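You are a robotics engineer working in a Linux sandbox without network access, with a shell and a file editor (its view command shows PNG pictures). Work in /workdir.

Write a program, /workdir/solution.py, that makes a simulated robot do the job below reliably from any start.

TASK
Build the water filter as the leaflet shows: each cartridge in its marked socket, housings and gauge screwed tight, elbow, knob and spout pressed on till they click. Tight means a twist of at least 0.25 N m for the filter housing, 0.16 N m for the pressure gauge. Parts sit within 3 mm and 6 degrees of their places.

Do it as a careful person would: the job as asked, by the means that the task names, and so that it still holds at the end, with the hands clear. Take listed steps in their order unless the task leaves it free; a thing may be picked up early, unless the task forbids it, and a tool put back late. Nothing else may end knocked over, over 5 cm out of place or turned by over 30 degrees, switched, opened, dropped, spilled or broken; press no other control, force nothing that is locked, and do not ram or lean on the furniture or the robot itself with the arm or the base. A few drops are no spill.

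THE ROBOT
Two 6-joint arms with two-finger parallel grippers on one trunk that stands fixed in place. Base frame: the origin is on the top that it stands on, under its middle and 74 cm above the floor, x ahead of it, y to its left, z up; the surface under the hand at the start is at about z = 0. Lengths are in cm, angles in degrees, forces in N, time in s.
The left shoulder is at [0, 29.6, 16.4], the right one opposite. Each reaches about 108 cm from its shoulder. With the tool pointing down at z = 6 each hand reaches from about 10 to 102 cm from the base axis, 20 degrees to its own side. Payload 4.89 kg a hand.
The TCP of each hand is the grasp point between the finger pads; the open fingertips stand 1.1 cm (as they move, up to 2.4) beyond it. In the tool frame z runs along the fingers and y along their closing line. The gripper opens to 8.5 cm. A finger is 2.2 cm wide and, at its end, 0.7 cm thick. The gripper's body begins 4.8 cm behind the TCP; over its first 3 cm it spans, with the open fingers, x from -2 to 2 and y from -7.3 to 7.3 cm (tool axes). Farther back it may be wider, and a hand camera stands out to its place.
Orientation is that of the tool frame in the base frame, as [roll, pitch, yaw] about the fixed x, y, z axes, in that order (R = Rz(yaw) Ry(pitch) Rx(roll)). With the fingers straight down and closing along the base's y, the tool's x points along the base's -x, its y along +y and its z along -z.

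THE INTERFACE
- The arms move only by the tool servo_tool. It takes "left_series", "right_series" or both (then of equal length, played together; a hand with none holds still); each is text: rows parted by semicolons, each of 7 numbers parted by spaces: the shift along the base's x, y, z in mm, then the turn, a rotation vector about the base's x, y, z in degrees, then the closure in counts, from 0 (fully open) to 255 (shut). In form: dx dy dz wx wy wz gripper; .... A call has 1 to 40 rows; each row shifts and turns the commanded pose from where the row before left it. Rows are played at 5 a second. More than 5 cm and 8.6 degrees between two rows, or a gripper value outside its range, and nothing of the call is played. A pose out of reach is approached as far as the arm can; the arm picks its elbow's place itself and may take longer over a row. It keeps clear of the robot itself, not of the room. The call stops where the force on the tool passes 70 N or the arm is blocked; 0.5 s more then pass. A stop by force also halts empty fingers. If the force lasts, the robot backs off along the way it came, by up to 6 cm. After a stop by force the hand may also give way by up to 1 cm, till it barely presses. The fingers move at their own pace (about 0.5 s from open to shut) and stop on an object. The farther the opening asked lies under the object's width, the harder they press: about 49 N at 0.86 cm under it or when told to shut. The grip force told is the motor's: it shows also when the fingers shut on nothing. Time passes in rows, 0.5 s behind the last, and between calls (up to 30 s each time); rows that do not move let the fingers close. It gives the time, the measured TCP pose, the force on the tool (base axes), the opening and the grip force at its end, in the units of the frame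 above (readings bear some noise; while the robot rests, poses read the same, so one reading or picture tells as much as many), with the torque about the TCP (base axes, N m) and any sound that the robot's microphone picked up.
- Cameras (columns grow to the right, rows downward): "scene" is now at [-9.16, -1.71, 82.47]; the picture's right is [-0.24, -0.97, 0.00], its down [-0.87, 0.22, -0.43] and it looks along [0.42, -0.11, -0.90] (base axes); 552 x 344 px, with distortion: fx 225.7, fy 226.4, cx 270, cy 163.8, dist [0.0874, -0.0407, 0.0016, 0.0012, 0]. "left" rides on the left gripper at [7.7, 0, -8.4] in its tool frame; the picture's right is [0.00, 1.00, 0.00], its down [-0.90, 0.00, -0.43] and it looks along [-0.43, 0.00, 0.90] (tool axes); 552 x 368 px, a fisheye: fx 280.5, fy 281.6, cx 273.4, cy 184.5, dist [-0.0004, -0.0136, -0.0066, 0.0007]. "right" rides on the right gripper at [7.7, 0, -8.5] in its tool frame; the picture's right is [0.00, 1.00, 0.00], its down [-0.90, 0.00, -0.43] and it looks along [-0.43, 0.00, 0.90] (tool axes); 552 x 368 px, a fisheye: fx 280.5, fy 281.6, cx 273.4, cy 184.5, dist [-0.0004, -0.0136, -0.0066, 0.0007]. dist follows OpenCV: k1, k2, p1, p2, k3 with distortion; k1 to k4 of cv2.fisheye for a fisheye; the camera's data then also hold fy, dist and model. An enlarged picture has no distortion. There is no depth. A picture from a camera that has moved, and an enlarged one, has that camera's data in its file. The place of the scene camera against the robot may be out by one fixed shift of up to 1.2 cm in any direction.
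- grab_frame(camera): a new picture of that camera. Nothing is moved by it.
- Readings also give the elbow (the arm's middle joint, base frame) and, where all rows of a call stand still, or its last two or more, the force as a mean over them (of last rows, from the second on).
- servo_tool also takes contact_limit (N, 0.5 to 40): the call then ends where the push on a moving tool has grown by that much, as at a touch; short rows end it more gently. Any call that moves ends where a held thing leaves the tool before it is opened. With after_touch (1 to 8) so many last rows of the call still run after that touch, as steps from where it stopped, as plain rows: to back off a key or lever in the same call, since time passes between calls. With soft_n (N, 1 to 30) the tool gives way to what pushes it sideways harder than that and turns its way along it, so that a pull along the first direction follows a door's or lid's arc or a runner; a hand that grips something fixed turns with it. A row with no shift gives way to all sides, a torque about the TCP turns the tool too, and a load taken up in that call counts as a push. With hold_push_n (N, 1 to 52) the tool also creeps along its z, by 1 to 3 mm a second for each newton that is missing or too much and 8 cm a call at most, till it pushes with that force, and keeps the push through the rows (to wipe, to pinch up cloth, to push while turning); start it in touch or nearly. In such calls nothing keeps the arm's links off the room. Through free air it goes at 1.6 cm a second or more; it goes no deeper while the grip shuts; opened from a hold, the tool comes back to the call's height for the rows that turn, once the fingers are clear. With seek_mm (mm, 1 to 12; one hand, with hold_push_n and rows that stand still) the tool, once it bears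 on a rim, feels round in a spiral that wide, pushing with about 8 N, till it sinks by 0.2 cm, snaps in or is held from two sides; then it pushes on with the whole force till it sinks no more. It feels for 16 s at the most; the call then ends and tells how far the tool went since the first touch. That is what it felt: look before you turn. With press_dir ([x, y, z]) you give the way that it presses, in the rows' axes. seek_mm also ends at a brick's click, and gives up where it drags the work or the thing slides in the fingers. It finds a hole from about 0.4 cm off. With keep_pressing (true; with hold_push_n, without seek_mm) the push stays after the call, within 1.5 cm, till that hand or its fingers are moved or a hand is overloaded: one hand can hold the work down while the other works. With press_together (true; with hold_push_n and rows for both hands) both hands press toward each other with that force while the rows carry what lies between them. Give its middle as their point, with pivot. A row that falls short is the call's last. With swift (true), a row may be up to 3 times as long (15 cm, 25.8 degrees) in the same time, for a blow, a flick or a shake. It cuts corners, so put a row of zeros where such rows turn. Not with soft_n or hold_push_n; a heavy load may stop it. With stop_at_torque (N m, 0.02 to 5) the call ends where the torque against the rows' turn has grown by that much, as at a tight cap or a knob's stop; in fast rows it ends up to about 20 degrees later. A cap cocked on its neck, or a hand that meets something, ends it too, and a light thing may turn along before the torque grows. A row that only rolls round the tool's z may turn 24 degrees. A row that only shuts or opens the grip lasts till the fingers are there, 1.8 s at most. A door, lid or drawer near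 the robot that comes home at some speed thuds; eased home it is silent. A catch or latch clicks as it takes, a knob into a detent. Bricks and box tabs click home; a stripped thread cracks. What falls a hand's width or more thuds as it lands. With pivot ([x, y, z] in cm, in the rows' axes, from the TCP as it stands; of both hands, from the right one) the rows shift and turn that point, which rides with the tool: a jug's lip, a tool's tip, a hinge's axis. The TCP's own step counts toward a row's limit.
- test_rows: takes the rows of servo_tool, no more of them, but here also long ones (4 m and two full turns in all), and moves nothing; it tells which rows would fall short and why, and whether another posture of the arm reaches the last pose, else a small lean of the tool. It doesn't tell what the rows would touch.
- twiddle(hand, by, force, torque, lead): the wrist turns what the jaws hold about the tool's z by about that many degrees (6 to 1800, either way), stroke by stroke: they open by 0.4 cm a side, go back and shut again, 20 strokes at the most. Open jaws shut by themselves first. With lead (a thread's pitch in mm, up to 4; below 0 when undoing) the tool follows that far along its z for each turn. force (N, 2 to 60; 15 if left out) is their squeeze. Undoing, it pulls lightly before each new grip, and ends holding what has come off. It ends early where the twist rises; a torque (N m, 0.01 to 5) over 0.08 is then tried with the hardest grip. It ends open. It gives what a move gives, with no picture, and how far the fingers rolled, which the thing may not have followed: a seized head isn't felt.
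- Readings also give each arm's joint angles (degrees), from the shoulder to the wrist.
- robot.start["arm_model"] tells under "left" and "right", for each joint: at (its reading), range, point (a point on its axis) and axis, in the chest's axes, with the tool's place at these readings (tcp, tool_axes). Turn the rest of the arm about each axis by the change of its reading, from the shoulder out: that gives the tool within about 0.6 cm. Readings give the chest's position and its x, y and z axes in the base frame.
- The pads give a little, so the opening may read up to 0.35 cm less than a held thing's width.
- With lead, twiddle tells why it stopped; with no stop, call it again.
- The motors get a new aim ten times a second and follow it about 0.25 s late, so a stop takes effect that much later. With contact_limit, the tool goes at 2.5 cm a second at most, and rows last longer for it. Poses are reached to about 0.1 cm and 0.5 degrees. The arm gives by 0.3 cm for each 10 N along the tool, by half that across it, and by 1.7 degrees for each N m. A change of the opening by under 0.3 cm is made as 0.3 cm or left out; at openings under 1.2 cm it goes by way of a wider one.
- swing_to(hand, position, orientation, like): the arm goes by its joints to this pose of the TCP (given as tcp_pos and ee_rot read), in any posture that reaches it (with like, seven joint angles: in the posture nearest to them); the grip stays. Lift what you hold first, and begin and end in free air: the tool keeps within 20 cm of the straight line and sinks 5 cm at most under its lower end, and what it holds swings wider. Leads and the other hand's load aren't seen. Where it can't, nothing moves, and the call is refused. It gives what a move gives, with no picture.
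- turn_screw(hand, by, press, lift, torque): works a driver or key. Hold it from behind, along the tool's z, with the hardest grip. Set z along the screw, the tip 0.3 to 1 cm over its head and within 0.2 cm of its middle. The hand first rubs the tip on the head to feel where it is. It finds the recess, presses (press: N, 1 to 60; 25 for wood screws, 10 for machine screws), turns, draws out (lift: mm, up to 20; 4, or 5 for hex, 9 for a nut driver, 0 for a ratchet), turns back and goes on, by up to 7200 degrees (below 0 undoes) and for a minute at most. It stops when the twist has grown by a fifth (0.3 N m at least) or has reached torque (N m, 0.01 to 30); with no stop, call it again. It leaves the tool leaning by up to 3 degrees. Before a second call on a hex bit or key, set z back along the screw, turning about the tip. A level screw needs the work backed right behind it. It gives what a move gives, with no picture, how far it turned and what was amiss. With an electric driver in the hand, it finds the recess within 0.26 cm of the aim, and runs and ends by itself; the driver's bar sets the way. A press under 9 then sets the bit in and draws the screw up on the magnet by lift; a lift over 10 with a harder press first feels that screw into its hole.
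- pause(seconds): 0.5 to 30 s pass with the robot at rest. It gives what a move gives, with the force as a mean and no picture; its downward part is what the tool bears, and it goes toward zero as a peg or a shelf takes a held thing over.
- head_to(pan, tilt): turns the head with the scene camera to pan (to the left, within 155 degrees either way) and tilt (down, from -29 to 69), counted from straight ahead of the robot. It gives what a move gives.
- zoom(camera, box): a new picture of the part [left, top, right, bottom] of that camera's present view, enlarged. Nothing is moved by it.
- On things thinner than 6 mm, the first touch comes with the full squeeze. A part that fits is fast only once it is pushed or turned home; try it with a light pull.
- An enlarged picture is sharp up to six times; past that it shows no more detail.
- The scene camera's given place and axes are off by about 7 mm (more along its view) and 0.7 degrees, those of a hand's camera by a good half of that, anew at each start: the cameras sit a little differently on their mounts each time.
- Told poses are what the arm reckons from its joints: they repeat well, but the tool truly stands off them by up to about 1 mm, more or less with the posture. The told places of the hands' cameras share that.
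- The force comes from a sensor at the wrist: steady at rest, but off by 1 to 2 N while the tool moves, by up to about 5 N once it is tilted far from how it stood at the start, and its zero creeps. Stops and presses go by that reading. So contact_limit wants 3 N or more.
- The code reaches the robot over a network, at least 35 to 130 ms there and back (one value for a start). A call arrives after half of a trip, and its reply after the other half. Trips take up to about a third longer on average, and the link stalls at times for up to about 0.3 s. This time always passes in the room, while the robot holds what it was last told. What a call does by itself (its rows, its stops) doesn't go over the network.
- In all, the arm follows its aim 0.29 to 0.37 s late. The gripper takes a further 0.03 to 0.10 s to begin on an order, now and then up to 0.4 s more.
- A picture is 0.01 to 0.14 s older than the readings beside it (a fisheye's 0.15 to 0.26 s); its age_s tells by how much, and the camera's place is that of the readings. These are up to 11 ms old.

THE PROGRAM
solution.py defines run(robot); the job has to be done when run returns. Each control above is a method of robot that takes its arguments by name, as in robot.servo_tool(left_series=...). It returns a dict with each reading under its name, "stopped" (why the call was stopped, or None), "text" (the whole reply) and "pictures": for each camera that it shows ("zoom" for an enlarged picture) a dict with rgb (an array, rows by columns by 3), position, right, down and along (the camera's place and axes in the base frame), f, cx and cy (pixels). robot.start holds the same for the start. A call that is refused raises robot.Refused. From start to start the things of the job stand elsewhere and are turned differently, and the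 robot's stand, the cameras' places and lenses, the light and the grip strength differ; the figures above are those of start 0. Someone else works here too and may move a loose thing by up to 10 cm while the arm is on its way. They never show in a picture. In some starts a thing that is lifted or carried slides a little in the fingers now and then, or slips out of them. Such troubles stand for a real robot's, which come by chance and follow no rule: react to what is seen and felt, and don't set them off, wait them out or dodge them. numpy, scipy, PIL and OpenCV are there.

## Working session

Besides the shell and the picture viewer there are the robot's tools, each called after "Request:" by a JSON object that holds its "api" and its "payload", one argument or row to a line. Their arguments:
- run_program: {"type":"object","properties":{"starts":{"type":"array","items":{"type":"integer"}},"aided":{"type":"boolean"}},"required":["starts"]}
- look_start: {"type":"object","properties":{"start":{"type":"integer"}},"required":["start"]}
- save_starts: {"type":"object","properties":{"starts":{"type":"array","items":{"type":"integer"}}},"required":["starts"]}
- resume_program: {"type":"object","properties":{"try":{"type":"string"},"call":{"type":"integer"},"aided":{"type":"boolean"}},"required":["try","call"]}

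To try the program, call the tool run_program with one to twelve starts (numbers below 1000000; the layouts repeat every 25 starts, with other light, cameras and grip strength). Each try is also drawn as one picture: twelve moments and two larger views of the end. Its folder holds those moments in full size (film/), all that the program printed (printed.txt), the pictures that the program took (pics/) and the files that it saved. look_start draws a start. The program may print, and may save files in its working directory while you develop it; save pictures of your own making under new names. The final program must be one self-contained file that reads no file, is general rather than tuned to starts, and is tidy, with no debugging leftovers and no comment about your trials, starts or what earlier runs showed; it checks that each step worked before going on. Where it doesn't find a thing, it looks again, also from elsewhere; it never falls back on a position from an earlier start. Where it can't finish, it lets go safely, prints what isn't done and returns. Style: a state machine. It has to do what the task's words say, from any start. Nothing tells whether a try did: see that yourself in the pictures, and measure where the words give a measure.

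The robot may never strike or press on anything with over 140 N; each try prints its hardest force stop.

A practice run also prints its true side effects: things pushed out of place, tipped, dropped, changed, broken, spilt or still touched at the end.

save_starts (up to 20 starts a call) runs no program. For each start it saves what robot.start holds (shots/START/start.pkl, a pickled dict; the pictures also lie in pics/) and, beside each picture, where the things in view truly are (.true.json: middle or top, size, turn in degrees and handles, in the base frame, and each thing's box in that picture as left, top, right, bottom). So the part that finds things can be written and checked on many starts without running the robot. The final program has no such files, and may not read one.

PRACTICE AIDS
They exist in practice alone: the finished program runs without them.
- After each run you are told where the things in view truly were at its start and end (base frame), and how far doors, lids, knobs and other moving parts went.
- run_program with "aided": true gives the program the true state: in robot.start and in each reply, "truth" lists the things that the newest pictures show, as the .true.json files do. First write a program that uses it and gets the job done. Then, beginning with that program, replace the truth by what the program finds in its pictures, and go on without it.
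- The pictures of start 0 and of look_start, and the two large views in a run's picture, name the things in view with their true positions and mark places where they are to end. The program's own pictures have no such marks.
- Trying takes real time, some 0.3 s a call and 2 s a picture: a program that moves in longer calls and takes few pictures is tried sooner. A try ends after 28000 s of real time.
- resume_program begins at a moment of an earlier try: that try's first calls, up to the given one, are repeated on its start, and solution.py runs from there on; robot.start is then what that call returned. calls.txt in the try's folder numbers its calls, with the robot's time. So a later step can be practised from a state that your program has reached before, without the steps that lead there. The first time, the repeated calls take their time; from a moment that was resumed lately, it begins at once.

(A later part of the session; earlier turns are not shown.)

```bash
cd /workdir; cat src/i_job.py | head -520
```

```text
# ----------------------------------------------------------------------------
# The job: a state machine. Each state does its part, checks it and gives the next state.
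# ----------------------------------------------------------------------------
DOWN = [0, 0, -1]
TRIES = 12  # setbacks within one step before the robot gives up


class Job:
    def __init__(self, robot):
        self.rig = Rig(robot)
        self.eyes = Eyes(self.rig)
        self.planner = Planner(self.rig)
        self.steps = list(STEPS)
        self.setbacks = 0
        self.fast = False  # whether the part of this step was felt or heard to be fast
        self.part = self.hand = self.grip = self.watcher = None
        self.side_views = []
        self.shifted = []  # the things that were to be put out of the way
        self.unloaded = np.zeros(3)

    def run(self):
        state = self.check_shoulders
        while state:
            try:
                state = state()
            except (Setback, self.rig.robot.Refused) as trouble:
                print("setback:", trouble)
                self.setbacks += 1
                state = self.recover if self.setbacks < TRIES else self.give_up

    @property
    def step(self):
        return self.steps[0]

    def loose(self, kind):
        return [thing for thing in self.rig.standing(self.eyes.mounted) if thing.kind == kind]

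    # --- getting to know the table ---
    def check_shoulders(self):
        self.rig.floor = UNSEEN_FLOOR
        for hand in HANDS:
            self.eyes.check_shoulder(hand)
        return self.survey

    def survey(self):
        rig, eyes = self.rig, self.eyes
        views = eyes.overview(all_round(24) if self.setbacks else -EZ)
        tall, rig.things = [thing for thing in rig.things if thing.doubt], []
        found = eyes.discover("base", views, TABLE, 1, 0.1)
        eyes.discover("leaflet", views, BACK, 1, 0.0)
        rig.things += tall
        if not found:
            raise Setback("the base isn't to be seen")
        base, rig.floor = found[0][1], TRAVEL_FLOOR + 1
        for hand in HANDS:
            if eyes.calibrate(hand, base, views) < GLIMPSED:
                raise Setback(f"the {hand} camera doesn't make out the base")
        for thing in filter(rig.cramps, tall):
            views += eyes.look(thing.centre, 24, 30, all_round(36), skip=[thing])
        eyes.base, rig.things, rig.floor = base, [base], TRAVEL_FLOOR
        found = eyes.discover("leaflet", views, BACK, 1, 0.0)
        for kind, count in eyes.missing().items():
            found += eyes.discover(kind, views, TABLE, count, 0.1)
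        for score, thing in found:
            if score < 0.5 and thing.kind not in FURNITURE and not eyes.examine(thing):
                eyes.forget(thing)
        return self.next_step

    def search(self):
        """Looks for all that isn't accounted for: round where it was, then all over the table."""
        eyes = self.eyes
        for views, spots in eyes.sweeps():
            eyes.take_stock(views)
            for kind, count in eyes.missing().items():
                if kind in FURNITURE:
                    eyes.discover(kind, views, spots, count, 0.4)
                else:
                    eyes.discover(kind, views, spots, count, 0.2, eyes.examine, tumbled=True)
            if not eyes.missing():
                break
        eyes.lost.clear()
        if not self.loose(self.step.kind):
            print(f"no {self.step.kind} is to be found")
            return self.give_up
        return self.next_step

    # --- fetching a part ---
    def next_step(self):
        rig, eyes = self.rig, self.eyes
        self.part, self.fast = None, False
        if not self.steps:
            return self.finish
        if self.setbacks >= TRIES:
            return self.give_up
        if eyes.lost or not self.loose(self.step.kind):
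            return self.search
        for thing in filter(rig.cramps, rig.standing([*eyes.mounted, *self.shifted])):
            if thing.kind in TALL and self.planner.pick(thing):
                self.part = thing
                self.shifted.append(thing)
                return self.locate
        self.part = min(self.loose(self.step.kind), key=lambda thing: norm(thing.centre - eyes.base.centre))
        return self.locate

    def locate(self):
        self.side_views = self.eyes.examine(self.part)
        if not self.side_views:
            raise Setback(f"the {self.part.kind} isn't where it was")
        return self.pick

    def pick(self):
        rig, part = self.rig, self.part
        choice = self.planner.pick(part, self.step if part.kind == self.step.kind else None, self.eyes.base)
        if not choice:
            return self.make_room
        self.hand, self.grip, part.T, leads_on = choice
        self.planner.tried[self.hand, self.grip] += 1
        hand, away = self.hand, -(part.T @ self.grip.T)[:3, 2]
        rig.jaws(hand, self.grip.opening)
        rig.approach(hand, part.T @ self.grip.T, away)
        rig.feel(hand, shifted(part.T @ self.grip.T, 5 * away))
        view = self.eyes.cameras[hand].view(part.centre, 2 * part.shape.reach + 4)
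        if self.eyes.follow(part, [view], 0.4) < LIKELY or self.eyes.follow(part, self.side_views + [view], 0.3) < LIKELY:
            raise Setback(f"the {part.kind} isn't where it was")
        self.grasp(hand, self.grip)
        rig.hold(hand, part, self.grip)
        if rig.feel(hand, shifted(rig.tool(hand), 2 * EZ), 0.4, 7):
            self.let_go()
            raise Setback(f"the {part.kind} is stuck")
        rig.withdraw(hand, unit(away + EZ))
        return self.onward() if leads_on else self.set_aside

    def make_room(self):
        """Turns to the loose part that is nearest to one that can't be taken, to get it out of the way."""
        rig, part = self.rig, self.part
        others = [thing for thing in rig.standing([part, *self.eyes.mounted, *self.shifted]) if thing.kind not in FURNITURE]
        for thing in sorted(others, key=lambda thing: thing.distance(part.centre[None])[0]):
            if (thing.kind == part.kind or thing.distance(part.centre[None])[0] < 12) and self.planner.pick(thing):
                self.part = thing
                self.shifted.append(thing)
                return self.locate
        return self.draw_clear

    def draw_clear(self):
        """Draws a part away from what it lies against, with the fingertips astride it."""
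        rig, part = self.rig, self.part
        choice = self.planner.drag(part)
        if not choice:
            raise Setback(f"neither hand can take the {part.kind}")
        hand, gap, goal, shift = choice
        away = -goal[:3, 2]
        rig.jaws(hand, gap)
        rig.approach(hand, goal, away)
        rig.feel(hand, shifted(goal, away))
        rig.feel(hand, shifted(goal, -0.5 * away), 0.1, 3)
        start = rig.tool(hand)
        rig.feel(hand, shifted(start, shift), 0.4, 15)
        part.T, part.doubt = shifted(part.T, difference(start, rig.tool(hand))[0] * [1, 1, 0]), 2.0
        rig.line(hand, shifted(rig.tool(hand), 2 * away), 0.4)
        rig.withdraw(hand, away)
        self.setbacks += 1
        return self.next_step

    def onward(self):
        return self.carry if self.grip.way == "top" and self.mount_plan()[0] < np.inf else self.pass_over

    def askew(self):
        """Whether the part has slid or swung too far between the fingers to be mounted from this hold."""
        shift, turn = difference(np.eye(4), self.rig.load[self.hand][1] @ self.grip.T)
        return norm(shift) > 1.8 or norm(turn) > 22

    def weigh_up(self, views, spread):
        self.eyes.weigh_up(self.hand, views, spread)
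        if self.askew():
            raise Setback(f"the {self.part.kind} has slid in the {self.hand} hand")

    def grasp(self, hand, grip):
        """Feels its way in to the part from close by, and shuts on it."""
        rig, goal = self.rig, self.part.T @ grip.T
        inward, self.unloaded = goal[:3, 2], rig.force(hand)
        deeper = 0.3 * (self.part.kind == "gasket")  # down to what it lies on
        touched = rig.line(hand, shifted(goal, -3.5 * inward), 0.5)["stopped"] or rig.feel(hand, shifted(goal, -inward), 0.4, 4)
        touched = touched or rig.feel(hand, shifted(goal, deeper * inward), 0.1, 3.5)
        if touched:
            rig.ease(hand, self.unloaded)
        if (goal - rig.tool(hand))[:3, 3] @ inward > 0.3:
            raise Setback(f"the {hand} hand met something on its way to the {self.part.kind}")
        rig.jaws(hand, grip.squeeze)
        if not rig.holds(hand, grip):
            raise Setback(f"the {hand} hand has no proper hold on the {self.part.kind}")

    def mount_plan(self):
        in_hand = self.rig.load[self.hand][1]
        return self.planner.mount(self.hand, self.part, inv(in_hand), self.grip.opening, self.step, self.eyes.base)

    def pass_over(self):
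        rig, eyes, part = self.rig, self.eyes, self.part
        giver, taker = self.hand, OTHER[self.hand]
        meeting = self.planner.meeting(giver, self.grip, self.step, eyes.base)
        if not meeting:
            return self.set_aside
        taken, place = meeting
        rig.make_way(giver, rig.arms[giver].solve(place @ inv(rig.load[giver][1])))
        rig.travel(giver, place @ inv(rig.load[giver][1]))
        rig.jaws(taker, taken.opening)
        rig.travel(taker, part.T @ taken.T @ pose(-STANDOFF * EZ))
        for spread, back in ((0.8, 4.5), (0.3, 3.5)):
            self.weigh_up([camera.view(part.centre, 2 * part.shape.reach + 4) for camera in eyes.cameras.values()], spread)
            rig.line(taker, part.T @ taken.T @ pose(-back * EZ), 1.0)
        self.grasp(taker, taken)
        rig.load[giver] = None
        rig.hold(taker, part, taken)
        rig.jaws(giver, self.grip.opening)
        self.hand, self.grip = taker, taken
        rig.line(giver, rig.tool(giver) @ pose(-STANDOFF * EZ), 1.0)
        return self.carry

    def set_aside(self):
        """Puts the part down on open table, to be taken afresh."""
        rig, hand, part = self.rig, self.hand, self.part
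        place = self.planner.resting_place(hand, self.grip.opening)
        goal = place @ inv(rig.load[hand][1])
        rig.approach(hand, shifted(goal, 0.5 * EZ), EZ)
        self.unloaded = rig.force(hand)
        if not rig.feel(hand, shifted(goal, 1.5 * EZ)):
            rig.feel(hand, shifted(goal, -1.5 * EZ), 0.2, 3.5)
        self.let_go()
        part.T = rested(part.kind, part.T, [])
        rig.withdraw(hand, -rig.tool(hand)[:3, 2], 4.0)
        self.setbacks += part.kind == self.step.kind
        return self.next_step

    # --- mounting it ---
    def over_seat(self, height):
        """The tool's pose at which the held part stands straight over its seat, with its foot at a height."""
        seat = self.step.seat(self.eyes.base, height)
        if self.part.shape.round:
            seat[:3, :3] = rot_between(self.part.T[:3, 2], EZ) @ self.part.T[:3, :3]
        return seat @ inv(self.rig.load[self.hand][1])

    def carry(self):
        rig, eyes, hand, step = self.rig, self.eyes, self.hand, self.step
        cost, spin = self.mount_plan()
        if cost == np.inf:
            raise Setback(f"the {hand} hand can't bring the {self.part.kind} to its seat")
        low = step.seat(eyes.base, step.rim + 1) @ spin @ inv(rig.load[hand][1])
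        rig.approach(hand, low, EZ)
        self.watch([rig.joints(hand), rig.arms[hand].solve(low)])
        return self.aim

    def watch(self, others):
        """Brings the free hand's camera to where it sees the seat from the side, clear of the working arm's postures."""
        eyes, step = self.eyes, self.step
        own_side = yaw_of(self.rig.tool(self.hand)[:3, 0]) + 180
        wanted = [sight_line(own_side + turn, 55) for turn in (70, -70, 110, -110)]
        port = step.seat(eyes.base, step.rim + 0.5)[:3, 3]
        self.watcher = eyes.station(port, 24, wanted, (OTHER[self.hand],), skip=[eyes.base, *self.under()], others=others)

    def under(self):
        """The parts that are already in the seat of this step."""
        seat = self.step.seat(self.eyes.base, 0)[:2, 3]
        return [thing for thing in self.eyes.mounted if norm(thing.T[:2, 3] - seat) < 1]

    def seat_views(self):
        seat = self.step.seat(self.eyes.base, self.step.home)[:3, 3]
        size = max(22, 2 * norm(self.part.centre - seat) + 12)
        cameras = [self.eyes.cameras[self.hand]] + [self.watcher] * bool(self.watcher)
        return [camera.view((seat + self.part.centre) / 2, size) for camera in cameras]

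    def sight(self, spread):
        """Measures how the held part stands to the base."""
        views = self.seat_views()
        if self.eyes.anchor(views, spread) < GLIMPSED:
            raise Setback("the base isn't where it was")
        self.weigh_up([view.closer(self.part) for view in views], spread)

    def aim(self):
        rig, hand = self.rig, self.hand
        self.sight(0.9)
        rig.line(hand, self.over_seat(self.part.T[2, 3]), 1.0)
        for _ in range(4):
            goal = self.over_seat(self.step.rim + 1)
            if rig.feel(hand, goal):
                raise Setback(f"the {self.part.kind} met something above its seat")
            rig.settle(hand, goal)
            self.sight(0.3)
            shift, turn = difference(self.part.T, self.over_seat(self.part.T[2, 3]) @ rig.load[hand][1])
            if norm(shift) < 0.2 and norm(turn) < 3:
                rig.settle(hand, self.over_seat(self.step.rim + 0.6))
                return self.insert
        raise Setback(f"the {self.part.kind} won't stay over its seat")

    def push(self, newtons, count=6, **options):
        return self.rig.stand(self.hand, count, hold_push_n=newtons, press_dir=DOWN, **options)

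    def let_go(self):
        rig = self.rig
        rig.ease(self.hand, self.unloaded)
        rig.load[self.hand] = None
        rig.jaws(self.hand, max(self.grip.width + 1.0, 1.6))

    def insert(self):
        rig, hand, step = self.rig, self.hand, self.step
        self.unloaded, rig.clicked = rig.force(hand), False
        rig.feel(hand, self.over_seat(step.home - 0.2), 0.12, 3.5)
        for options in ({}, {}, {"seek_mm": 5}) if step.fastening != "strip down" else ():
            self.push(9, **options)
            if self.part.T[2, 3] < step.entered:
                break
        if self.part.T[2, 3] > step.entered:
            raise Setback(f"the {self.part.kind} doesn't go into its seat")
        if step.fastening == "screw":
            self.start_thread()
        elif step.fastening != "strip down":
            for newtons in (22, 35, 50)[:3 if step.kind == "spout" else 2]:
                if not rig.clicked:
                    self.push(newtons)
        self.let_go()
        self.eyes.mounted.append(self.part)
        self.fast = step.fastening == "click" and rig.clicked
        self.clear_of_part()
        return self.inspect if self.fast else self.fastening()

    def fastening(self):
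        return {"strip down": self.strip_down, "screw": self.screw}.get(self.step.fastening, self.press)

    def start_thread(self):
        """Gives the part its first turn in the grip that brought it."""
        rig, hand = self.rig, self.hand
        poses = np.array([turned(rig.tool(hand), -5 * k * EZ, self.part.T[:3, 3]) for k in range(1, 19)])
        Q = rig.arms[hand].solve(poses)
        rig.make_way(hand, Q, stay=True)
        good = (rig.room(hand, Q, self.grip.opening, None, [self.part]) > 0.4) & (np.abs(Q[:, 5] - rig.joints(hand)[5]) < 120)
        if good[0]:
            rig.play(hand, list(poses[:int(np.cumprod(good).sum())]), hold_push_n=9, press_dir=DOWN)

    def stand_over(self, point, gap):
        """The hand, its poses all round and their costs for working on the part with the fingertips round a point."""
        point = point + fingertip(gap) * EZ
        self.hand, poses, costs = self.planner.upright(point, gap, (self.hand, OTHER[self.hand]), [self.part, self.eyes.base])
        return poses, costs + np.abs(self.rig.arms[self.hand].solve(poses)[:, 5] - self.rig.joints(self.hand)[5]) / 10

    def come_down(self, goal, gap, above):
        """Brings the empty hand, at an opening, to a little above a pose."""
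        rig, hand = self.rig, self.hand
        rig.jaws(hand, gap)
        rig.travel(hand, shifted(goal, above * EZ))
        rig.settle(hand, shifted(goal, above * EZ))
        self.unloaded = rig.force(hand)

    def clear_of_part(self):
        """Draws the open hand straight back, till its fingers are above the part."""
        rig, hand = self.rig, self.hand
        top = apply(self.part.T, self.part.shape.skin)[:, 2].max()
        away = -rig.tool(hand)[:3, 2]
        rig.line(hand, shifted(rig.tool(hand), max(top + 4.5 - rig.tool(hand)[2, 3], 0) / away[2] * away), 1.0)

    def strip_down(self):
        """Strips the gasket down its collar with the fingertips, from two sides, as firmly as it takes."""
        rig = self.rig
        poses, costs = self.stand_over(self.step.top(self.eyes.base), 5.3)
        first = int(np.argmin(np.nan_to_num(costs + np.roll(costs, -6), nan=np.inf)))
        for goal in (poses[first], poses[(first + 6) % 24]):
            for gap in (5.1, 5.45):
                self.come_down(goal, gap, 2.2)
                rig.feel(self.hand, shifted(goal, -0.4 * EZ), 0.2, 8)
                for newtons in (20, 35, 50):
                    if rig.tool(self.hand)[2, 3] > goal[2, 3] + 0.1:
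                        self.push(newtons)
                if self.lift_off(goal) < 0.2:
                    break
            else:
                raise Setback("the gasket doesn't go down its collar")
        self.fast = True
        return self.inspect

    def lift_off(self, goal):
        """Takes the fingertips off the part. Gives how far above a pose they stood."""
        rig, hand = self.rig, self.hand
        high = rig.tool(hand)[2, 3] - goal[2, 3]
        rig.ease(hand, self.unloaded)
        rig.line(hand, shifted(goal, (max(high, 0) + 2.5) * EZ), 1.0)
        return high

    def touch_top(self):
        """Sets the shut fingertips on the part in its seat. Gives the pose they have there once it is home."""
        rig, step = self.rig, self.step
        poses, costs = self.stand_over(step.top(self.eyes.base), 0.0)
        goal = poses[np.nanargmin(costs)]
        self.come_down(goal, 0.0, step.rim - step.home + 0.8)
        rig.feel(self.hand, shifted(goal, -0.8 * EZ), 0.2, 4)
        if not -0.5 < rig.tool(self.hand)[2, 3] - goal[2, 3] < step.entered - step.home + 0.15:
            self.lift_off(goal)
            self.eyes.forget(self.part)
            raise Setback(f"the {step.kind} isn't in its seat")
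        return goal

    def press(self):
        """Presses the part home with the shut fingertips."""
        rig, step = self.rig, self.step
        goal = self.touch_top()
        self.push(50 if norm((goal - step.seat(self.eyes.base, 0))[:2, 3]) < 1 else 20, 8)
        for _ in range(2 * (step.fastening == "click" and step.kind != "spout")):
            if not rig.clicked:
                self.push(52, 12)
        if self.lift_off(goal) > 0.25 or (step.fastening == "click" and not rig.clicked):
            raise Setback(f"the {self.part.kind} doesn't go home")
        return self.tick_off

    def screw(self):
        """Turns the part stroke by stroke in a light grip, which slips before the thread can strip, till it is tight."""
        rig, step = self.rig, self.step
        width, height, depth = HOLDS[step.kind]["top"]
        poses, costs = self.stand_over(step.seat(self.eyes.base, step.home + height - depth + 0.2)[:3, 3], width + 1.0)
        hand, rolls = self.hand, self.rig.arms[self.hand].solve(poses)[:, 5]
        runs = [np.cumprod([np.isfinite(costs[k - j]) and abs(rolls[k - j] - rolls[k]) < 170 for j in range(11)]).sum()
                for k in range(24)]
        first = int(np.argmax(runs - np.nan_to_num(costs) / 1000))
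        start, stroke = poses[first], 15 * (runs[first] - 1)
        if stroke < 30:
            raise Setback(f"there is no room to turn the {step.kind}")
        rig.make_way(hand, rig.arms[hand].solve(poses[first - np.arange(runs[first])]))
        self.come_down(start, width + 1.0, 4.0)
        if rig.feel(hand, start, 0.4):
            raise Setback(f"the {hand} hand met something on its way to the {step.kind}")
        free = rig.torque(hand)[2]
        for _ in range(int(2200 / stroke)):
            rig.jaws(hand, width - 0.3)
            T = rig.aims[hand]
            turn = [turned(shifted(T, -0.1 * k / stroke * EZ), -k * EZ) for k in np.arange(7.5, stroke + 1, 7.5)]
            if rig.play(hand, turn, stop_at_torque=0.8 * step.tight)["stopped"]:
                self.fast = self.tighten(free, turn[-1])
            else:  # a hand that is off the part's axis is dragged round it
                orbit = (rot(-stroke * EZ) - np.eye(3))[:2, :2]
                off = np.linalg.solve(orbit, (rig.tool(hand) - T)[:2, 3]) * min(stroke / 150, 1) ** 2
                start, rig.aims[hand] = shifted(start, -np.append(off, 0).clip(-0.1, 0.1)), turn[-1]
            rig.play(hand, [width + 1.0] + ([] if self.fast else between(rig.aims[hand], start, int(stroke / 22) + 1)))
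            if self.fast:
                self.clear_of_part()
                return self.inspect
            rig.settle(hand, start)
        raise Setback(f"the {step.kind} doesn't come tight")

    def tighten(self, free, limit):
        """Creeps on in a firmer grip till the twist is well over what is asked. Tells whether it got there."""
        rig, hand = self.rig, self.hand
        rig.jaws(hand, HOLDS[self.step.kind]["top"][0] - 0.6)
        twists = [0.0]
        while len(twists) < 20 and difference(rig.tool(hand), limit)[1][2] < 8:
            rig.play(hand, [turned(rig.aims[hand], -1.2 * EZ)])
            twists.append(rig.torque(hand)[2] - free)
            if min(twists[-2:]) > 1.4 * self.step.tight:
                return True
        return False

    def inspect(self):
        """Makes sure that the part is in its seat and, if it is to be fast by now, all the way down."""
        step, part = self.step, self.part
        part.T = step.seat(self.eyes.base, step.home)
        high = self.see_gasket() if step.kind == "gasket" else self.lift_off(self.touch_top())
        if not self.fast:
            return self.fastening()
        if high > 0.3:
            self.fast = False
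            raise Setback(f"the {part.kind} isn't all the way down")
        return self.tick_off

    def see_gasket(self):
        """Looks from one side after another till the gasket shows round its collar. Gives how high it stands."""
        eyes, part = self.eyes, self.part
        self.rig.withdraw(self.hand, EZ)
        for wanted in (all_round(36), *[sight_line(side, 36) for side in (0, 120, 240)]):
            views = eyes.look(part.centre, 24, 24, wanted, (self.hand, OTHER[self.hand]), skip=[eyes.base, part])
            if views and eyes.anchor(views, 0.5) > GLIMPSED:
                score, shift = eyes.seating(part, [views[0].closer(part)])
                if score > GLIMPSED and norm(shift[:2]) < 0.6:
                    return shift[2]
        eyes.forget(part)
        raise Setback("the gasket isn't round its collar")

    def tick_off(self):
        self.part.T = self.step.seat(self.eyes.base, self.step.home)
        self.rig.withdraw(self.hand, EZ)
        self.steps.pop(0)
        self.planner.tried.clear()
        self.setbacks = 0
        return self.next_step

    # --- when something has gone wrong ---
    def free(self, hand):
        """Gets a hand out into free air; it lets go of a part that is stuck."""
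        rig = self.rig
        if rig.load[hand] and not rig.holds(hand, self.grip):
            rig.load[hand] = None
        if rig.room(hand, rig.joints(hand), floor=rig.floor, margin=-100)[0] > TRAVEL_ROOM:
            return
        if rig.load[hand] and rig.feel(hand, shifted(rig.tool(hand), 2 * EZ), 0.3, 8):
            self.let_go()
        if not rig.load[hand]:
            rig.jaws(hand, rig.gap(hand) + 1.0)
            rig.withdraw(hand, -rig.tool(hand)[:3, 2])
        rig.withdraw(hand, EZ)

    def recover(self):
        """Frees the hands, looks how things stand and takes up the step again from there."""
        rig, eyes, part = self.rig, self.eyes, self.part
        for hand in sorted(HANDS, key=lambda hand: bool(rig.load[hand])):
            self.free(hand)
        held = any(rig.load.values())
        at_seat = eyes.base and part in rig.things and norm((part.T - self.step.seat(eyes.base, 0))[:2, 3]) < 1
        if part in rig.things and not held and not at_seat:
            eyes.forget(part)
        if rig.bumped or (part and part.kind in TALL and part not in rig.things):
            for hand in (hand for hand in HANDS if not rig.load[hand]):
                eyes.check_shoulder(hand)
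            rig.bumped = False
        if not eyes.base:
            return self.survey
```

```bash
cd /workdir; sed -n 520,560p src/i_job.py; cat src/h_eyes.py
```

```text
            return self.survey
        if (held or at_seat) and not eyes.refind_base():
            raise Setback("the base isn't to be seen")
        if held:
            return self.onward() if part.kind == self.step.kind and self.setbacks % 3 and not self.askew() else self.set_aside
        if not at_seat:
            return self.next_step
        eyes.mounted = [thing for thing in eyes.mounted if thing is not part]
        if self.setbacks % 3 == 0 and not self.fast and part.kind != "gasket":  # it is taken out and put in afresh
            return self.locate
        eyes.mounted.append(part)
        return self.inspect

    def give_up(self):
        """Puts down what is held, clears the hands away and tells what is left undone."""
        for action in (*[functools.partial(self.free, hand) for hand in HANDS], self.set_aside, self.finish):
            try:
                if action != self.set_aside or any(self.rig.load.values()):
                    action()
            except (Setback, self.rig.robot.Refused) as trouble:
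                print("setback:", trouble)
        print("not done:", ", ".join(step.kind for step in self.steps) or "parking the arms")
        return None

    def finish(self):
        """Parks the arms."""
        for hand in sorted(HANDS, key=lambda hand: self.rig.joints(hand)[0]):
            for park in self.rig.parks(hand):
                with contextlib.suppress(NoWay):
                    self.rig.travel(hand, park, polite=True)
                    break
        return None


def run(robot):
    Job(robot).run()


# ----------------------------------------------------------------------------
# Looking: where the cameras go, and what is learnt from their views
# ----------------------------------------------------------------------------
KIT = {"base": 1, "leaflet": 1, "board": 1, "rest": 1, "gasket": 3, "housing": 3, "mineral": 1, "carbon": 1,
       "sediment": 1, "gauge": 1, "knob": 1, "elbow": 1, "spout": 1, "strainer": 1}  # the most striking first
TALL = ("housing", *CARTRIDGES)
FURNITURE = ("base", "leaflet", "board", "rest")
TABLE = np.mgrid[-12:73:0.5, -82:82.5:0.5].reshape(2, -1).T
BACK = TABLE[(TABLE[:, 0] > 50) & (np.abs(TABLE[:, 1]) < 40)]
STATIONS = [(52, 62), (28, 62), (4, 62), (4, 38), (28, 38), (52, 38), (52, 13), (28, 13), (4, 13)]
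LOOK_BACK = np.array([0.0, 16.0, 76.0, 34.0, 90.0, 0.0])  # joints at which a hand's camera sees its own arm's foot
UNSEEN_FLOOR = 27.0  # the hands stay this high till the leaflet is found
GLIMPSED, LIKELY, SEEN = 0.3, 0.42, 0.55  # grades of likeness
TWO_ENDED = ("housing", "knob")  # these look much the same end for end
PLAY = {"spout": (3, 1)}  # how far a part is likely to swing and to twist between the pads, where that is little


def around(point, radius):
    return TABLE[np.linalg.norm(TABLE - point[:2], axis=1) < radius]


def all_round(slant):
    return [sight_line(azimuth, slant) for azimuth in range(0, 360, 30)]


class Eyes:
    def __init__(self, rig):
        self.rig = rig
        self.cameras = {hand: HandCamera(rig, hand) for hand in HANDS}
        self.head = HeadCamera(rig, "scene")
        self.base = None
        self.mounted = []
        self.lost = []  # where things were last known that have gone from there

    # --- taking views ---
    def station(self, point, distance, wanted, hands=HANDS, yaw=None, skip=(), others=None):
        """Takes a free hand to where it sees a point from about a wanted side. Gives its camera, or None."""
        rig, options = self.rig, []
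        for hand in (hand for hand in hands if not rig.load[hand]):
            for share in (1, 0.8, 1.25, 0.65):
                found = self.cameras[hand].vantage(point, share * distance, wanted, yaw, skip, others)
                if found:
                    options.append((found[0] + 50 * abs(share - 1) + 12 * hands.index(hand), hand, found[1]))
                    if found[0] < 25:
                        break
            if options and min(option[0] for option in options) < 15:
                break
        for _, hand, joints in sorted(options, key=lambda option: option[0])[:2]:
            try:
                if others is None:
                    self.clear_sight(OTHER[hand], (rig.arms[hand].tool(joints) @ self.cameras[hand].place)[:3, 3], point)
                rig.travel(hand, joints, polite=others is not None)
                return self.cameras[hand]
            except NoWay:
                continue
        return None

    def clear_sight(self, hand, eye, point):
        """Parks an arm that holds nothing, if it is in the line of sight."""
        rig = self.rig
        for k, joints in enumerate([] if rig.load[hand] else [rig.joints(hand), *rig.parks(hand)]):
            a, b, r = rig.arms[hand].links(joints)
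            if (segment_gaps(eye, point, a, b) - r)[3:].min() > 6:
                if k:
                    rig.travel(hand, joints, polite=True)
                break

    def look(self, point, size, distance, wanted, hands=None, yaw=None, skip=()):
        """A list with one view of a point, or with none where no camera gets to see it."""
        hands = hands or (HANDS if point[1] > 0 else HANDS[::-1])
        camera = self.station(point, distance, wanted, hands, yaw, skip)
        return [camera.view(point, size)] if camera else []

    def expect(self, views, without=()):
        for view in views:
            view.expect([thing for thing in self.rig.things if thing not in without])

    # --- the first looks ---
    def check_shoulder(self, hand):
        """Finds the tall things within the sweep of an arm's shoulder, without turning that."""
        rig, camera = self.rig, self.cameras[hand]
        foot = rig.arms[hand].root * rig.arms[hand].mirror * [1, 1, 0]
        with contextlib.suppress(NoWay):
            rig.travel(hand, LOOK_BACK + rig.joints(hand) * np.eye(6)[0], polite=True)
        self.head.face(foot)
        ahead = yaw_of(rig.tool(hand)[:3, 3] - foot)
        from_the_front = [camera.view(foot + 15 * heading(ahead + side) + 4 * EZ, 40) for side in (-65, 65)]
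        for views, doubt in ((from_the_front, 1.0), ([self.head.view(foot * [0.5, 0.8, 0], 56)], 2.5)):
            def confirm(thing):
                thing.doubt = doubt
                return self.follow(thing, [views[0].closer(thing)], 1.0) > LIKELY - 0.02

            views[0].camera.learn_table(views)
            for kind in TALL:
                self.discover(kind, views, around(foot, 27), 1, 0.25, confirm)

    def overview(self, wanted=-EZ):
        """Views of all the table from high up, and of the leaflet behind it."""
        rig, views = self.rig, []
        for hand, side in (("left", 1), ("right", -1)):
            rig.travel(OTHER[hand], rig.parks(OTHER[hand])[1], polite=True)
            for x, y in STATIONS:
                views += self.look(np.array([x, side * y, 0.0]), 48, 50, wanted, (hand, OTHER[hand]))
            views += self.look(np.array([60, side * 10, 8.0]), 80, 55, sight_line(0, 40), (hand,), yaw=180)
        for camera in self.cameras.values():
            camera.learn_table([view for view in views if view.camera is camera])
        return views

    def discover(self, kind, views, spots, count, least, confirm=None, tumbled=False):
        """Adds up to so many things of a kind that show in the views and are confirmed. Gives them with their likeness."""
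        def has_room(thing):
            skin = apply(thing.T, thing.shape.skin)
            return all((other.distance(skin) < -0.3).mean() < 0.1 and (other.kind != kind or norm(other.centre - thing.centre) > 1)
                       for other in things if other is not thing)

        things, found = self.rig.things, []
        self.expect(views)
        on_base = support(self.rig.standing(), spots) == PLATE  # searched apart, as the base's own fittings look like parts
        candidates = [(score, Thing(kind, T)) for area in (spots[~on_base], spots[on_base & tumbled]) if len(area)
                      for score, T in find(kind, views, area, self.rig.standing(), count, tumbled)]
        candidates.sort(key=lambda candidate: -candidate[0])
        for score, thing in [(score, thing) for score, thing in candidates if score > least and not mistaken(thing, views)]:
            if len(found) < count and has_room(thing):
                things.append(thing)
                if (confirm is None or confirm(thing)) and has_room(thing):
                    found.append((score, thing))
                else:
                    things.remove(thing)
        return found

    def calibrate(self, hand, base, overview):
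        """Finds how a hand's camera sits on its mount, from views of the base. Gives the base's likeness in them."""
        camera = self.cameras[hand]
        away = -90 if hand == "left" else 90
        views = [view for view in overview if view.camera is camera]
        for azimuth, slant, distance, yaw in ((0, 0, 40, 0), (0, 0, 24, 180), (away, 36, 30, away + 180),
                                              (away + 120, 36, 30, away + 300), (away - 120, 36, 30, away + 60)):
            views += self.look(base.centre, 30, distance, sight_line(azimuth, slant), (hand,), yaw, [base])
        self.expect(views, [base])
        views = [view for view in views if view.share(base) > 0.4]
        tracked = [(view, *track(base.shape, base.T, [view], [1.2, 1.2, 0.8, 1, 1, 2])) for view in views]
        tracked = [(view, T) for view, score, T in tracked if score > GLIMPSED]
        if len(tracked) < 3:
            return 0.0
        views, starts = map(list, zip(*tracked))
        base.T = fit(base.shape, base.T, views, [9, 9, 0.02, 0.05, 0.05, 9], 0.2, calibrate=True, starts=starts)
        return sharp_likeness(base.shape, base.T, views)

    # --- loose parts ---
    def follow(self, thing, views, spread=0.6, either_end=False):
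        """Sets the pose of a thing at rest by the views, if they show it about where it was. Gives its likeness."""
        def settled(T):
            score, T = track(shape, T, views, [spread, spread, lift, tilt, tilt, turn])
            flat = fit(shape, rested(thing.kind, T, others), views, [1, 1, 0.03, 0.5, 0.5, 9], 0.3)
            flat_score = sharp_likeness(shape, flat, views)
            return max(score, flat_score), flat if flat_score > (0.92 if astride else 0.75) * score else T

        shape, others = thing.shape, self.rig.standing([thing])
        self.expect(views, [thing])
        astride = np.ptp(support(others, apply(thing.T, shape.skin)[:, :2])) > 0  # over an edge it may rest any way
        turn = np.degrees(spread / shape.reach)
        lift, tilt = (0.5, max(0.4 * turn, 6)) if astride else (0.3, 0.4 * turn)
        score, T = settled(thing.T)
        if either_end and score > GLIMPSED:
            reversed_score, reversed_T = settled(T @ turned(np.eye(4), 180 * EX, shape.centre))
            if reversed_score > 1.04 * score:
                score, T = reversed_score, reversed_T
        if mistaken(Thing(thing.kind, T), views):
            return 0.0
        if score > LIKELY:
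            thing.T = T
        return score

    def examine(self, thing):
        """Close views of a thing, from more sides where the first leaves doubt, if they bear out that it is there."""
        views, wanted = [], all_round(36)
        for enough in (SEEN, LIKELY + 0.04, LIKELY):
            views += self.look(thing.centre, 2 * thing.shape.reach + 6, 24, wanted, skip=[thing])
            score = self.follow(thing, views, 0.6 + thing.doubt / 2, thing.kind in TWO_ENDED) if views else 0.0
            if score > enough:
                thing.doubt = 0.0
                return views
            if score < enough - 0.2:
                break
            wanted = [sight for sight in all_round(36) if all(angle_between(sight, view.T[:3, 2]) > 40 for view in views)] or -EZ
        return []

    # --- things that have gone ---
    def missing(self):
        kinds = [thing.kind for thing in self.rig.things]
        return {kind: count - kinds.count(kind) for kind, count in KIT.items() if kinds.count(kind) < count}

    def forget(self, thing):
        self.lost.append(thing.centre * [1, 1, 0])
        for things in (self.rig.things, self.mounted):
            if thing in things:
                things.remove(thing)

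    def take_stock(self, views):
        """Forgets the loose things that should be in plain view but don't show."""
        for thing in self.rig.standing([self.base, *self.mounted]):
            near = showing(views, thing.centre, 0.0)
            self.expect(near, [thing])
            plain = [view for view in near if view.share(thing) > 0.8 and thing.kind != "leaflet"]
            if plain and likeness(thing.shape, thing.T[None], plain, 0.4)[0] < 0.2:
                self.forget(thing)

    def sweeps(self):
        """Ever wider looks for what has gone: the views of each, and the spots to search in them."""
        for point in self.lost:
            yield self.look(point, 40, 40, -EZ), around(point, 20)
        for point in self.lost:
            views = [view for side in (0, 120, 240) for view in self.look(point, 46, 40, sight_line(side, 36))]
            yield views, around(point, 28)
        for wanted in (-EZ, all_round(36)):
            yield self.overview(wanted), TABLE

    # --- parts in a hand ---
    def weigh_up(self, hand, views, spread):
        """Sets how the held part sits in a hand by the views. Gives its likeness."""
        def guesses():
            """Where it may sit, and give or take how much: as it was taken, slid a little, or hanging by one end."""
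            yield in_hand, spread, *np.minimum(np.degrees(spread / shape.reach), PLAY.get(thing.kind, (10, 10)))
            yield in_hand, 2.0, *np.minimum(np.degrees(2.0 / shape.reach), (25, 12))
            if best < LIKELY:
                centre, steps = apply(in_hand, shape.centre), np.arange(-shape.reach, shape.reach, 1.0)
                swings = np.array([turned(in_hand, angle * EY, centre) for angle in range(0, 360, 15)])
                poses = moved(swings[:, None], [[x - centre[0], 0, z - centre[2]] for x in steps for z in steps + 1])
                yield search(shape, poses.reshape(-1, 4, 4), views, 1.0, [1, 0.2, 1, 3, 10, 6], 2, hand)[0], 0.5, 6, 6

        rig = self.rig
        thing, in_hand = rig.load[hand]
        self.expect(views, [thing])
        shape, best = thing.shape, 0.0
        for guess, slide, swing, spin in guesses():
            score, found = track(shape, guess, views, [slide, 0.15, slide, 2, swing, spin], hand)
            if score > max(best * 1.25, GLIMPSED - 0.05):
                best, rig.load[hand], thing.T = score, (thing, found), rig.tool(hand) @ found
            if best > SEEN:
                break
        if not best:
            raise Setback(f"the {thing.kind} isn't to be seen in the {hand} hand")
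        return best

    # --- the base and what is on it ---
    def seating(self, part, views):
        """The likeness of a mounted part in the views, and by what shift it is out of its place."""
        self.expect(views, [part])
        score, T = track(part.shape, part.T, views, [0.08, 0.08, 0.5, 3, 3, 1])
        return score, difference(part.T, T)[0]

    def move_base(self, T):
        change = T @ inv(self.base.T)
        for thing in self.mounted:
            thing.T = change @ thing.T
        self.base.T = T

    def anchor(self, views, spread):
        """Sets the base's pose by the views, then each view's place by the base. Gives the base's likeness."""
        base = self.base
        self.expect(views, [base])
        score, T = track(base.shape, base.T, views, [spread, spread, 0, 0, 0, 3 * spread])
        if score > GLIMPSED:
            self.move_base(T)
            for view in views:
                view.carrier = T @ inv(fit(base.shape, T, [view], [0.15, 0.15, 0.1, 0.3, 0.3, 0.3], 0.25)) @ view.carrier
        return score

    def refind_base(self):
        """Looks for the base where it was and round there, from one side after another. Tells whether it shows."""
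        base = self.base
        for wanted in (-EZ, sight_line(0, 36), sight_line(120, 36), sight_line(240, 36)):
            views = self.look(base.centre, 52, 44, wanted, skip=[base, *self.mounted])
            if not views:
                continue
            self.expect(views, [base, *self.mounted])
            former, tried = base.T, []
            for T in [former, *[T for _, T in find("base", views, around(base.centre, 14), [], 1)]]:
                if angle_between(former[:3, 0], T[:3, 0]) < 60:
                    self.move_base(T)
                    self.expect(views, [base])
                    tried.append(track(base.shape, T, views, [0.9, 0.9, 0, 0, 0, 2.7]))
            score, T = max(tried, key=lambda found: found[0])
            self.move_base(T if score > LIKELY else former)
            if score > LIKELY:
                return True
        return False
```

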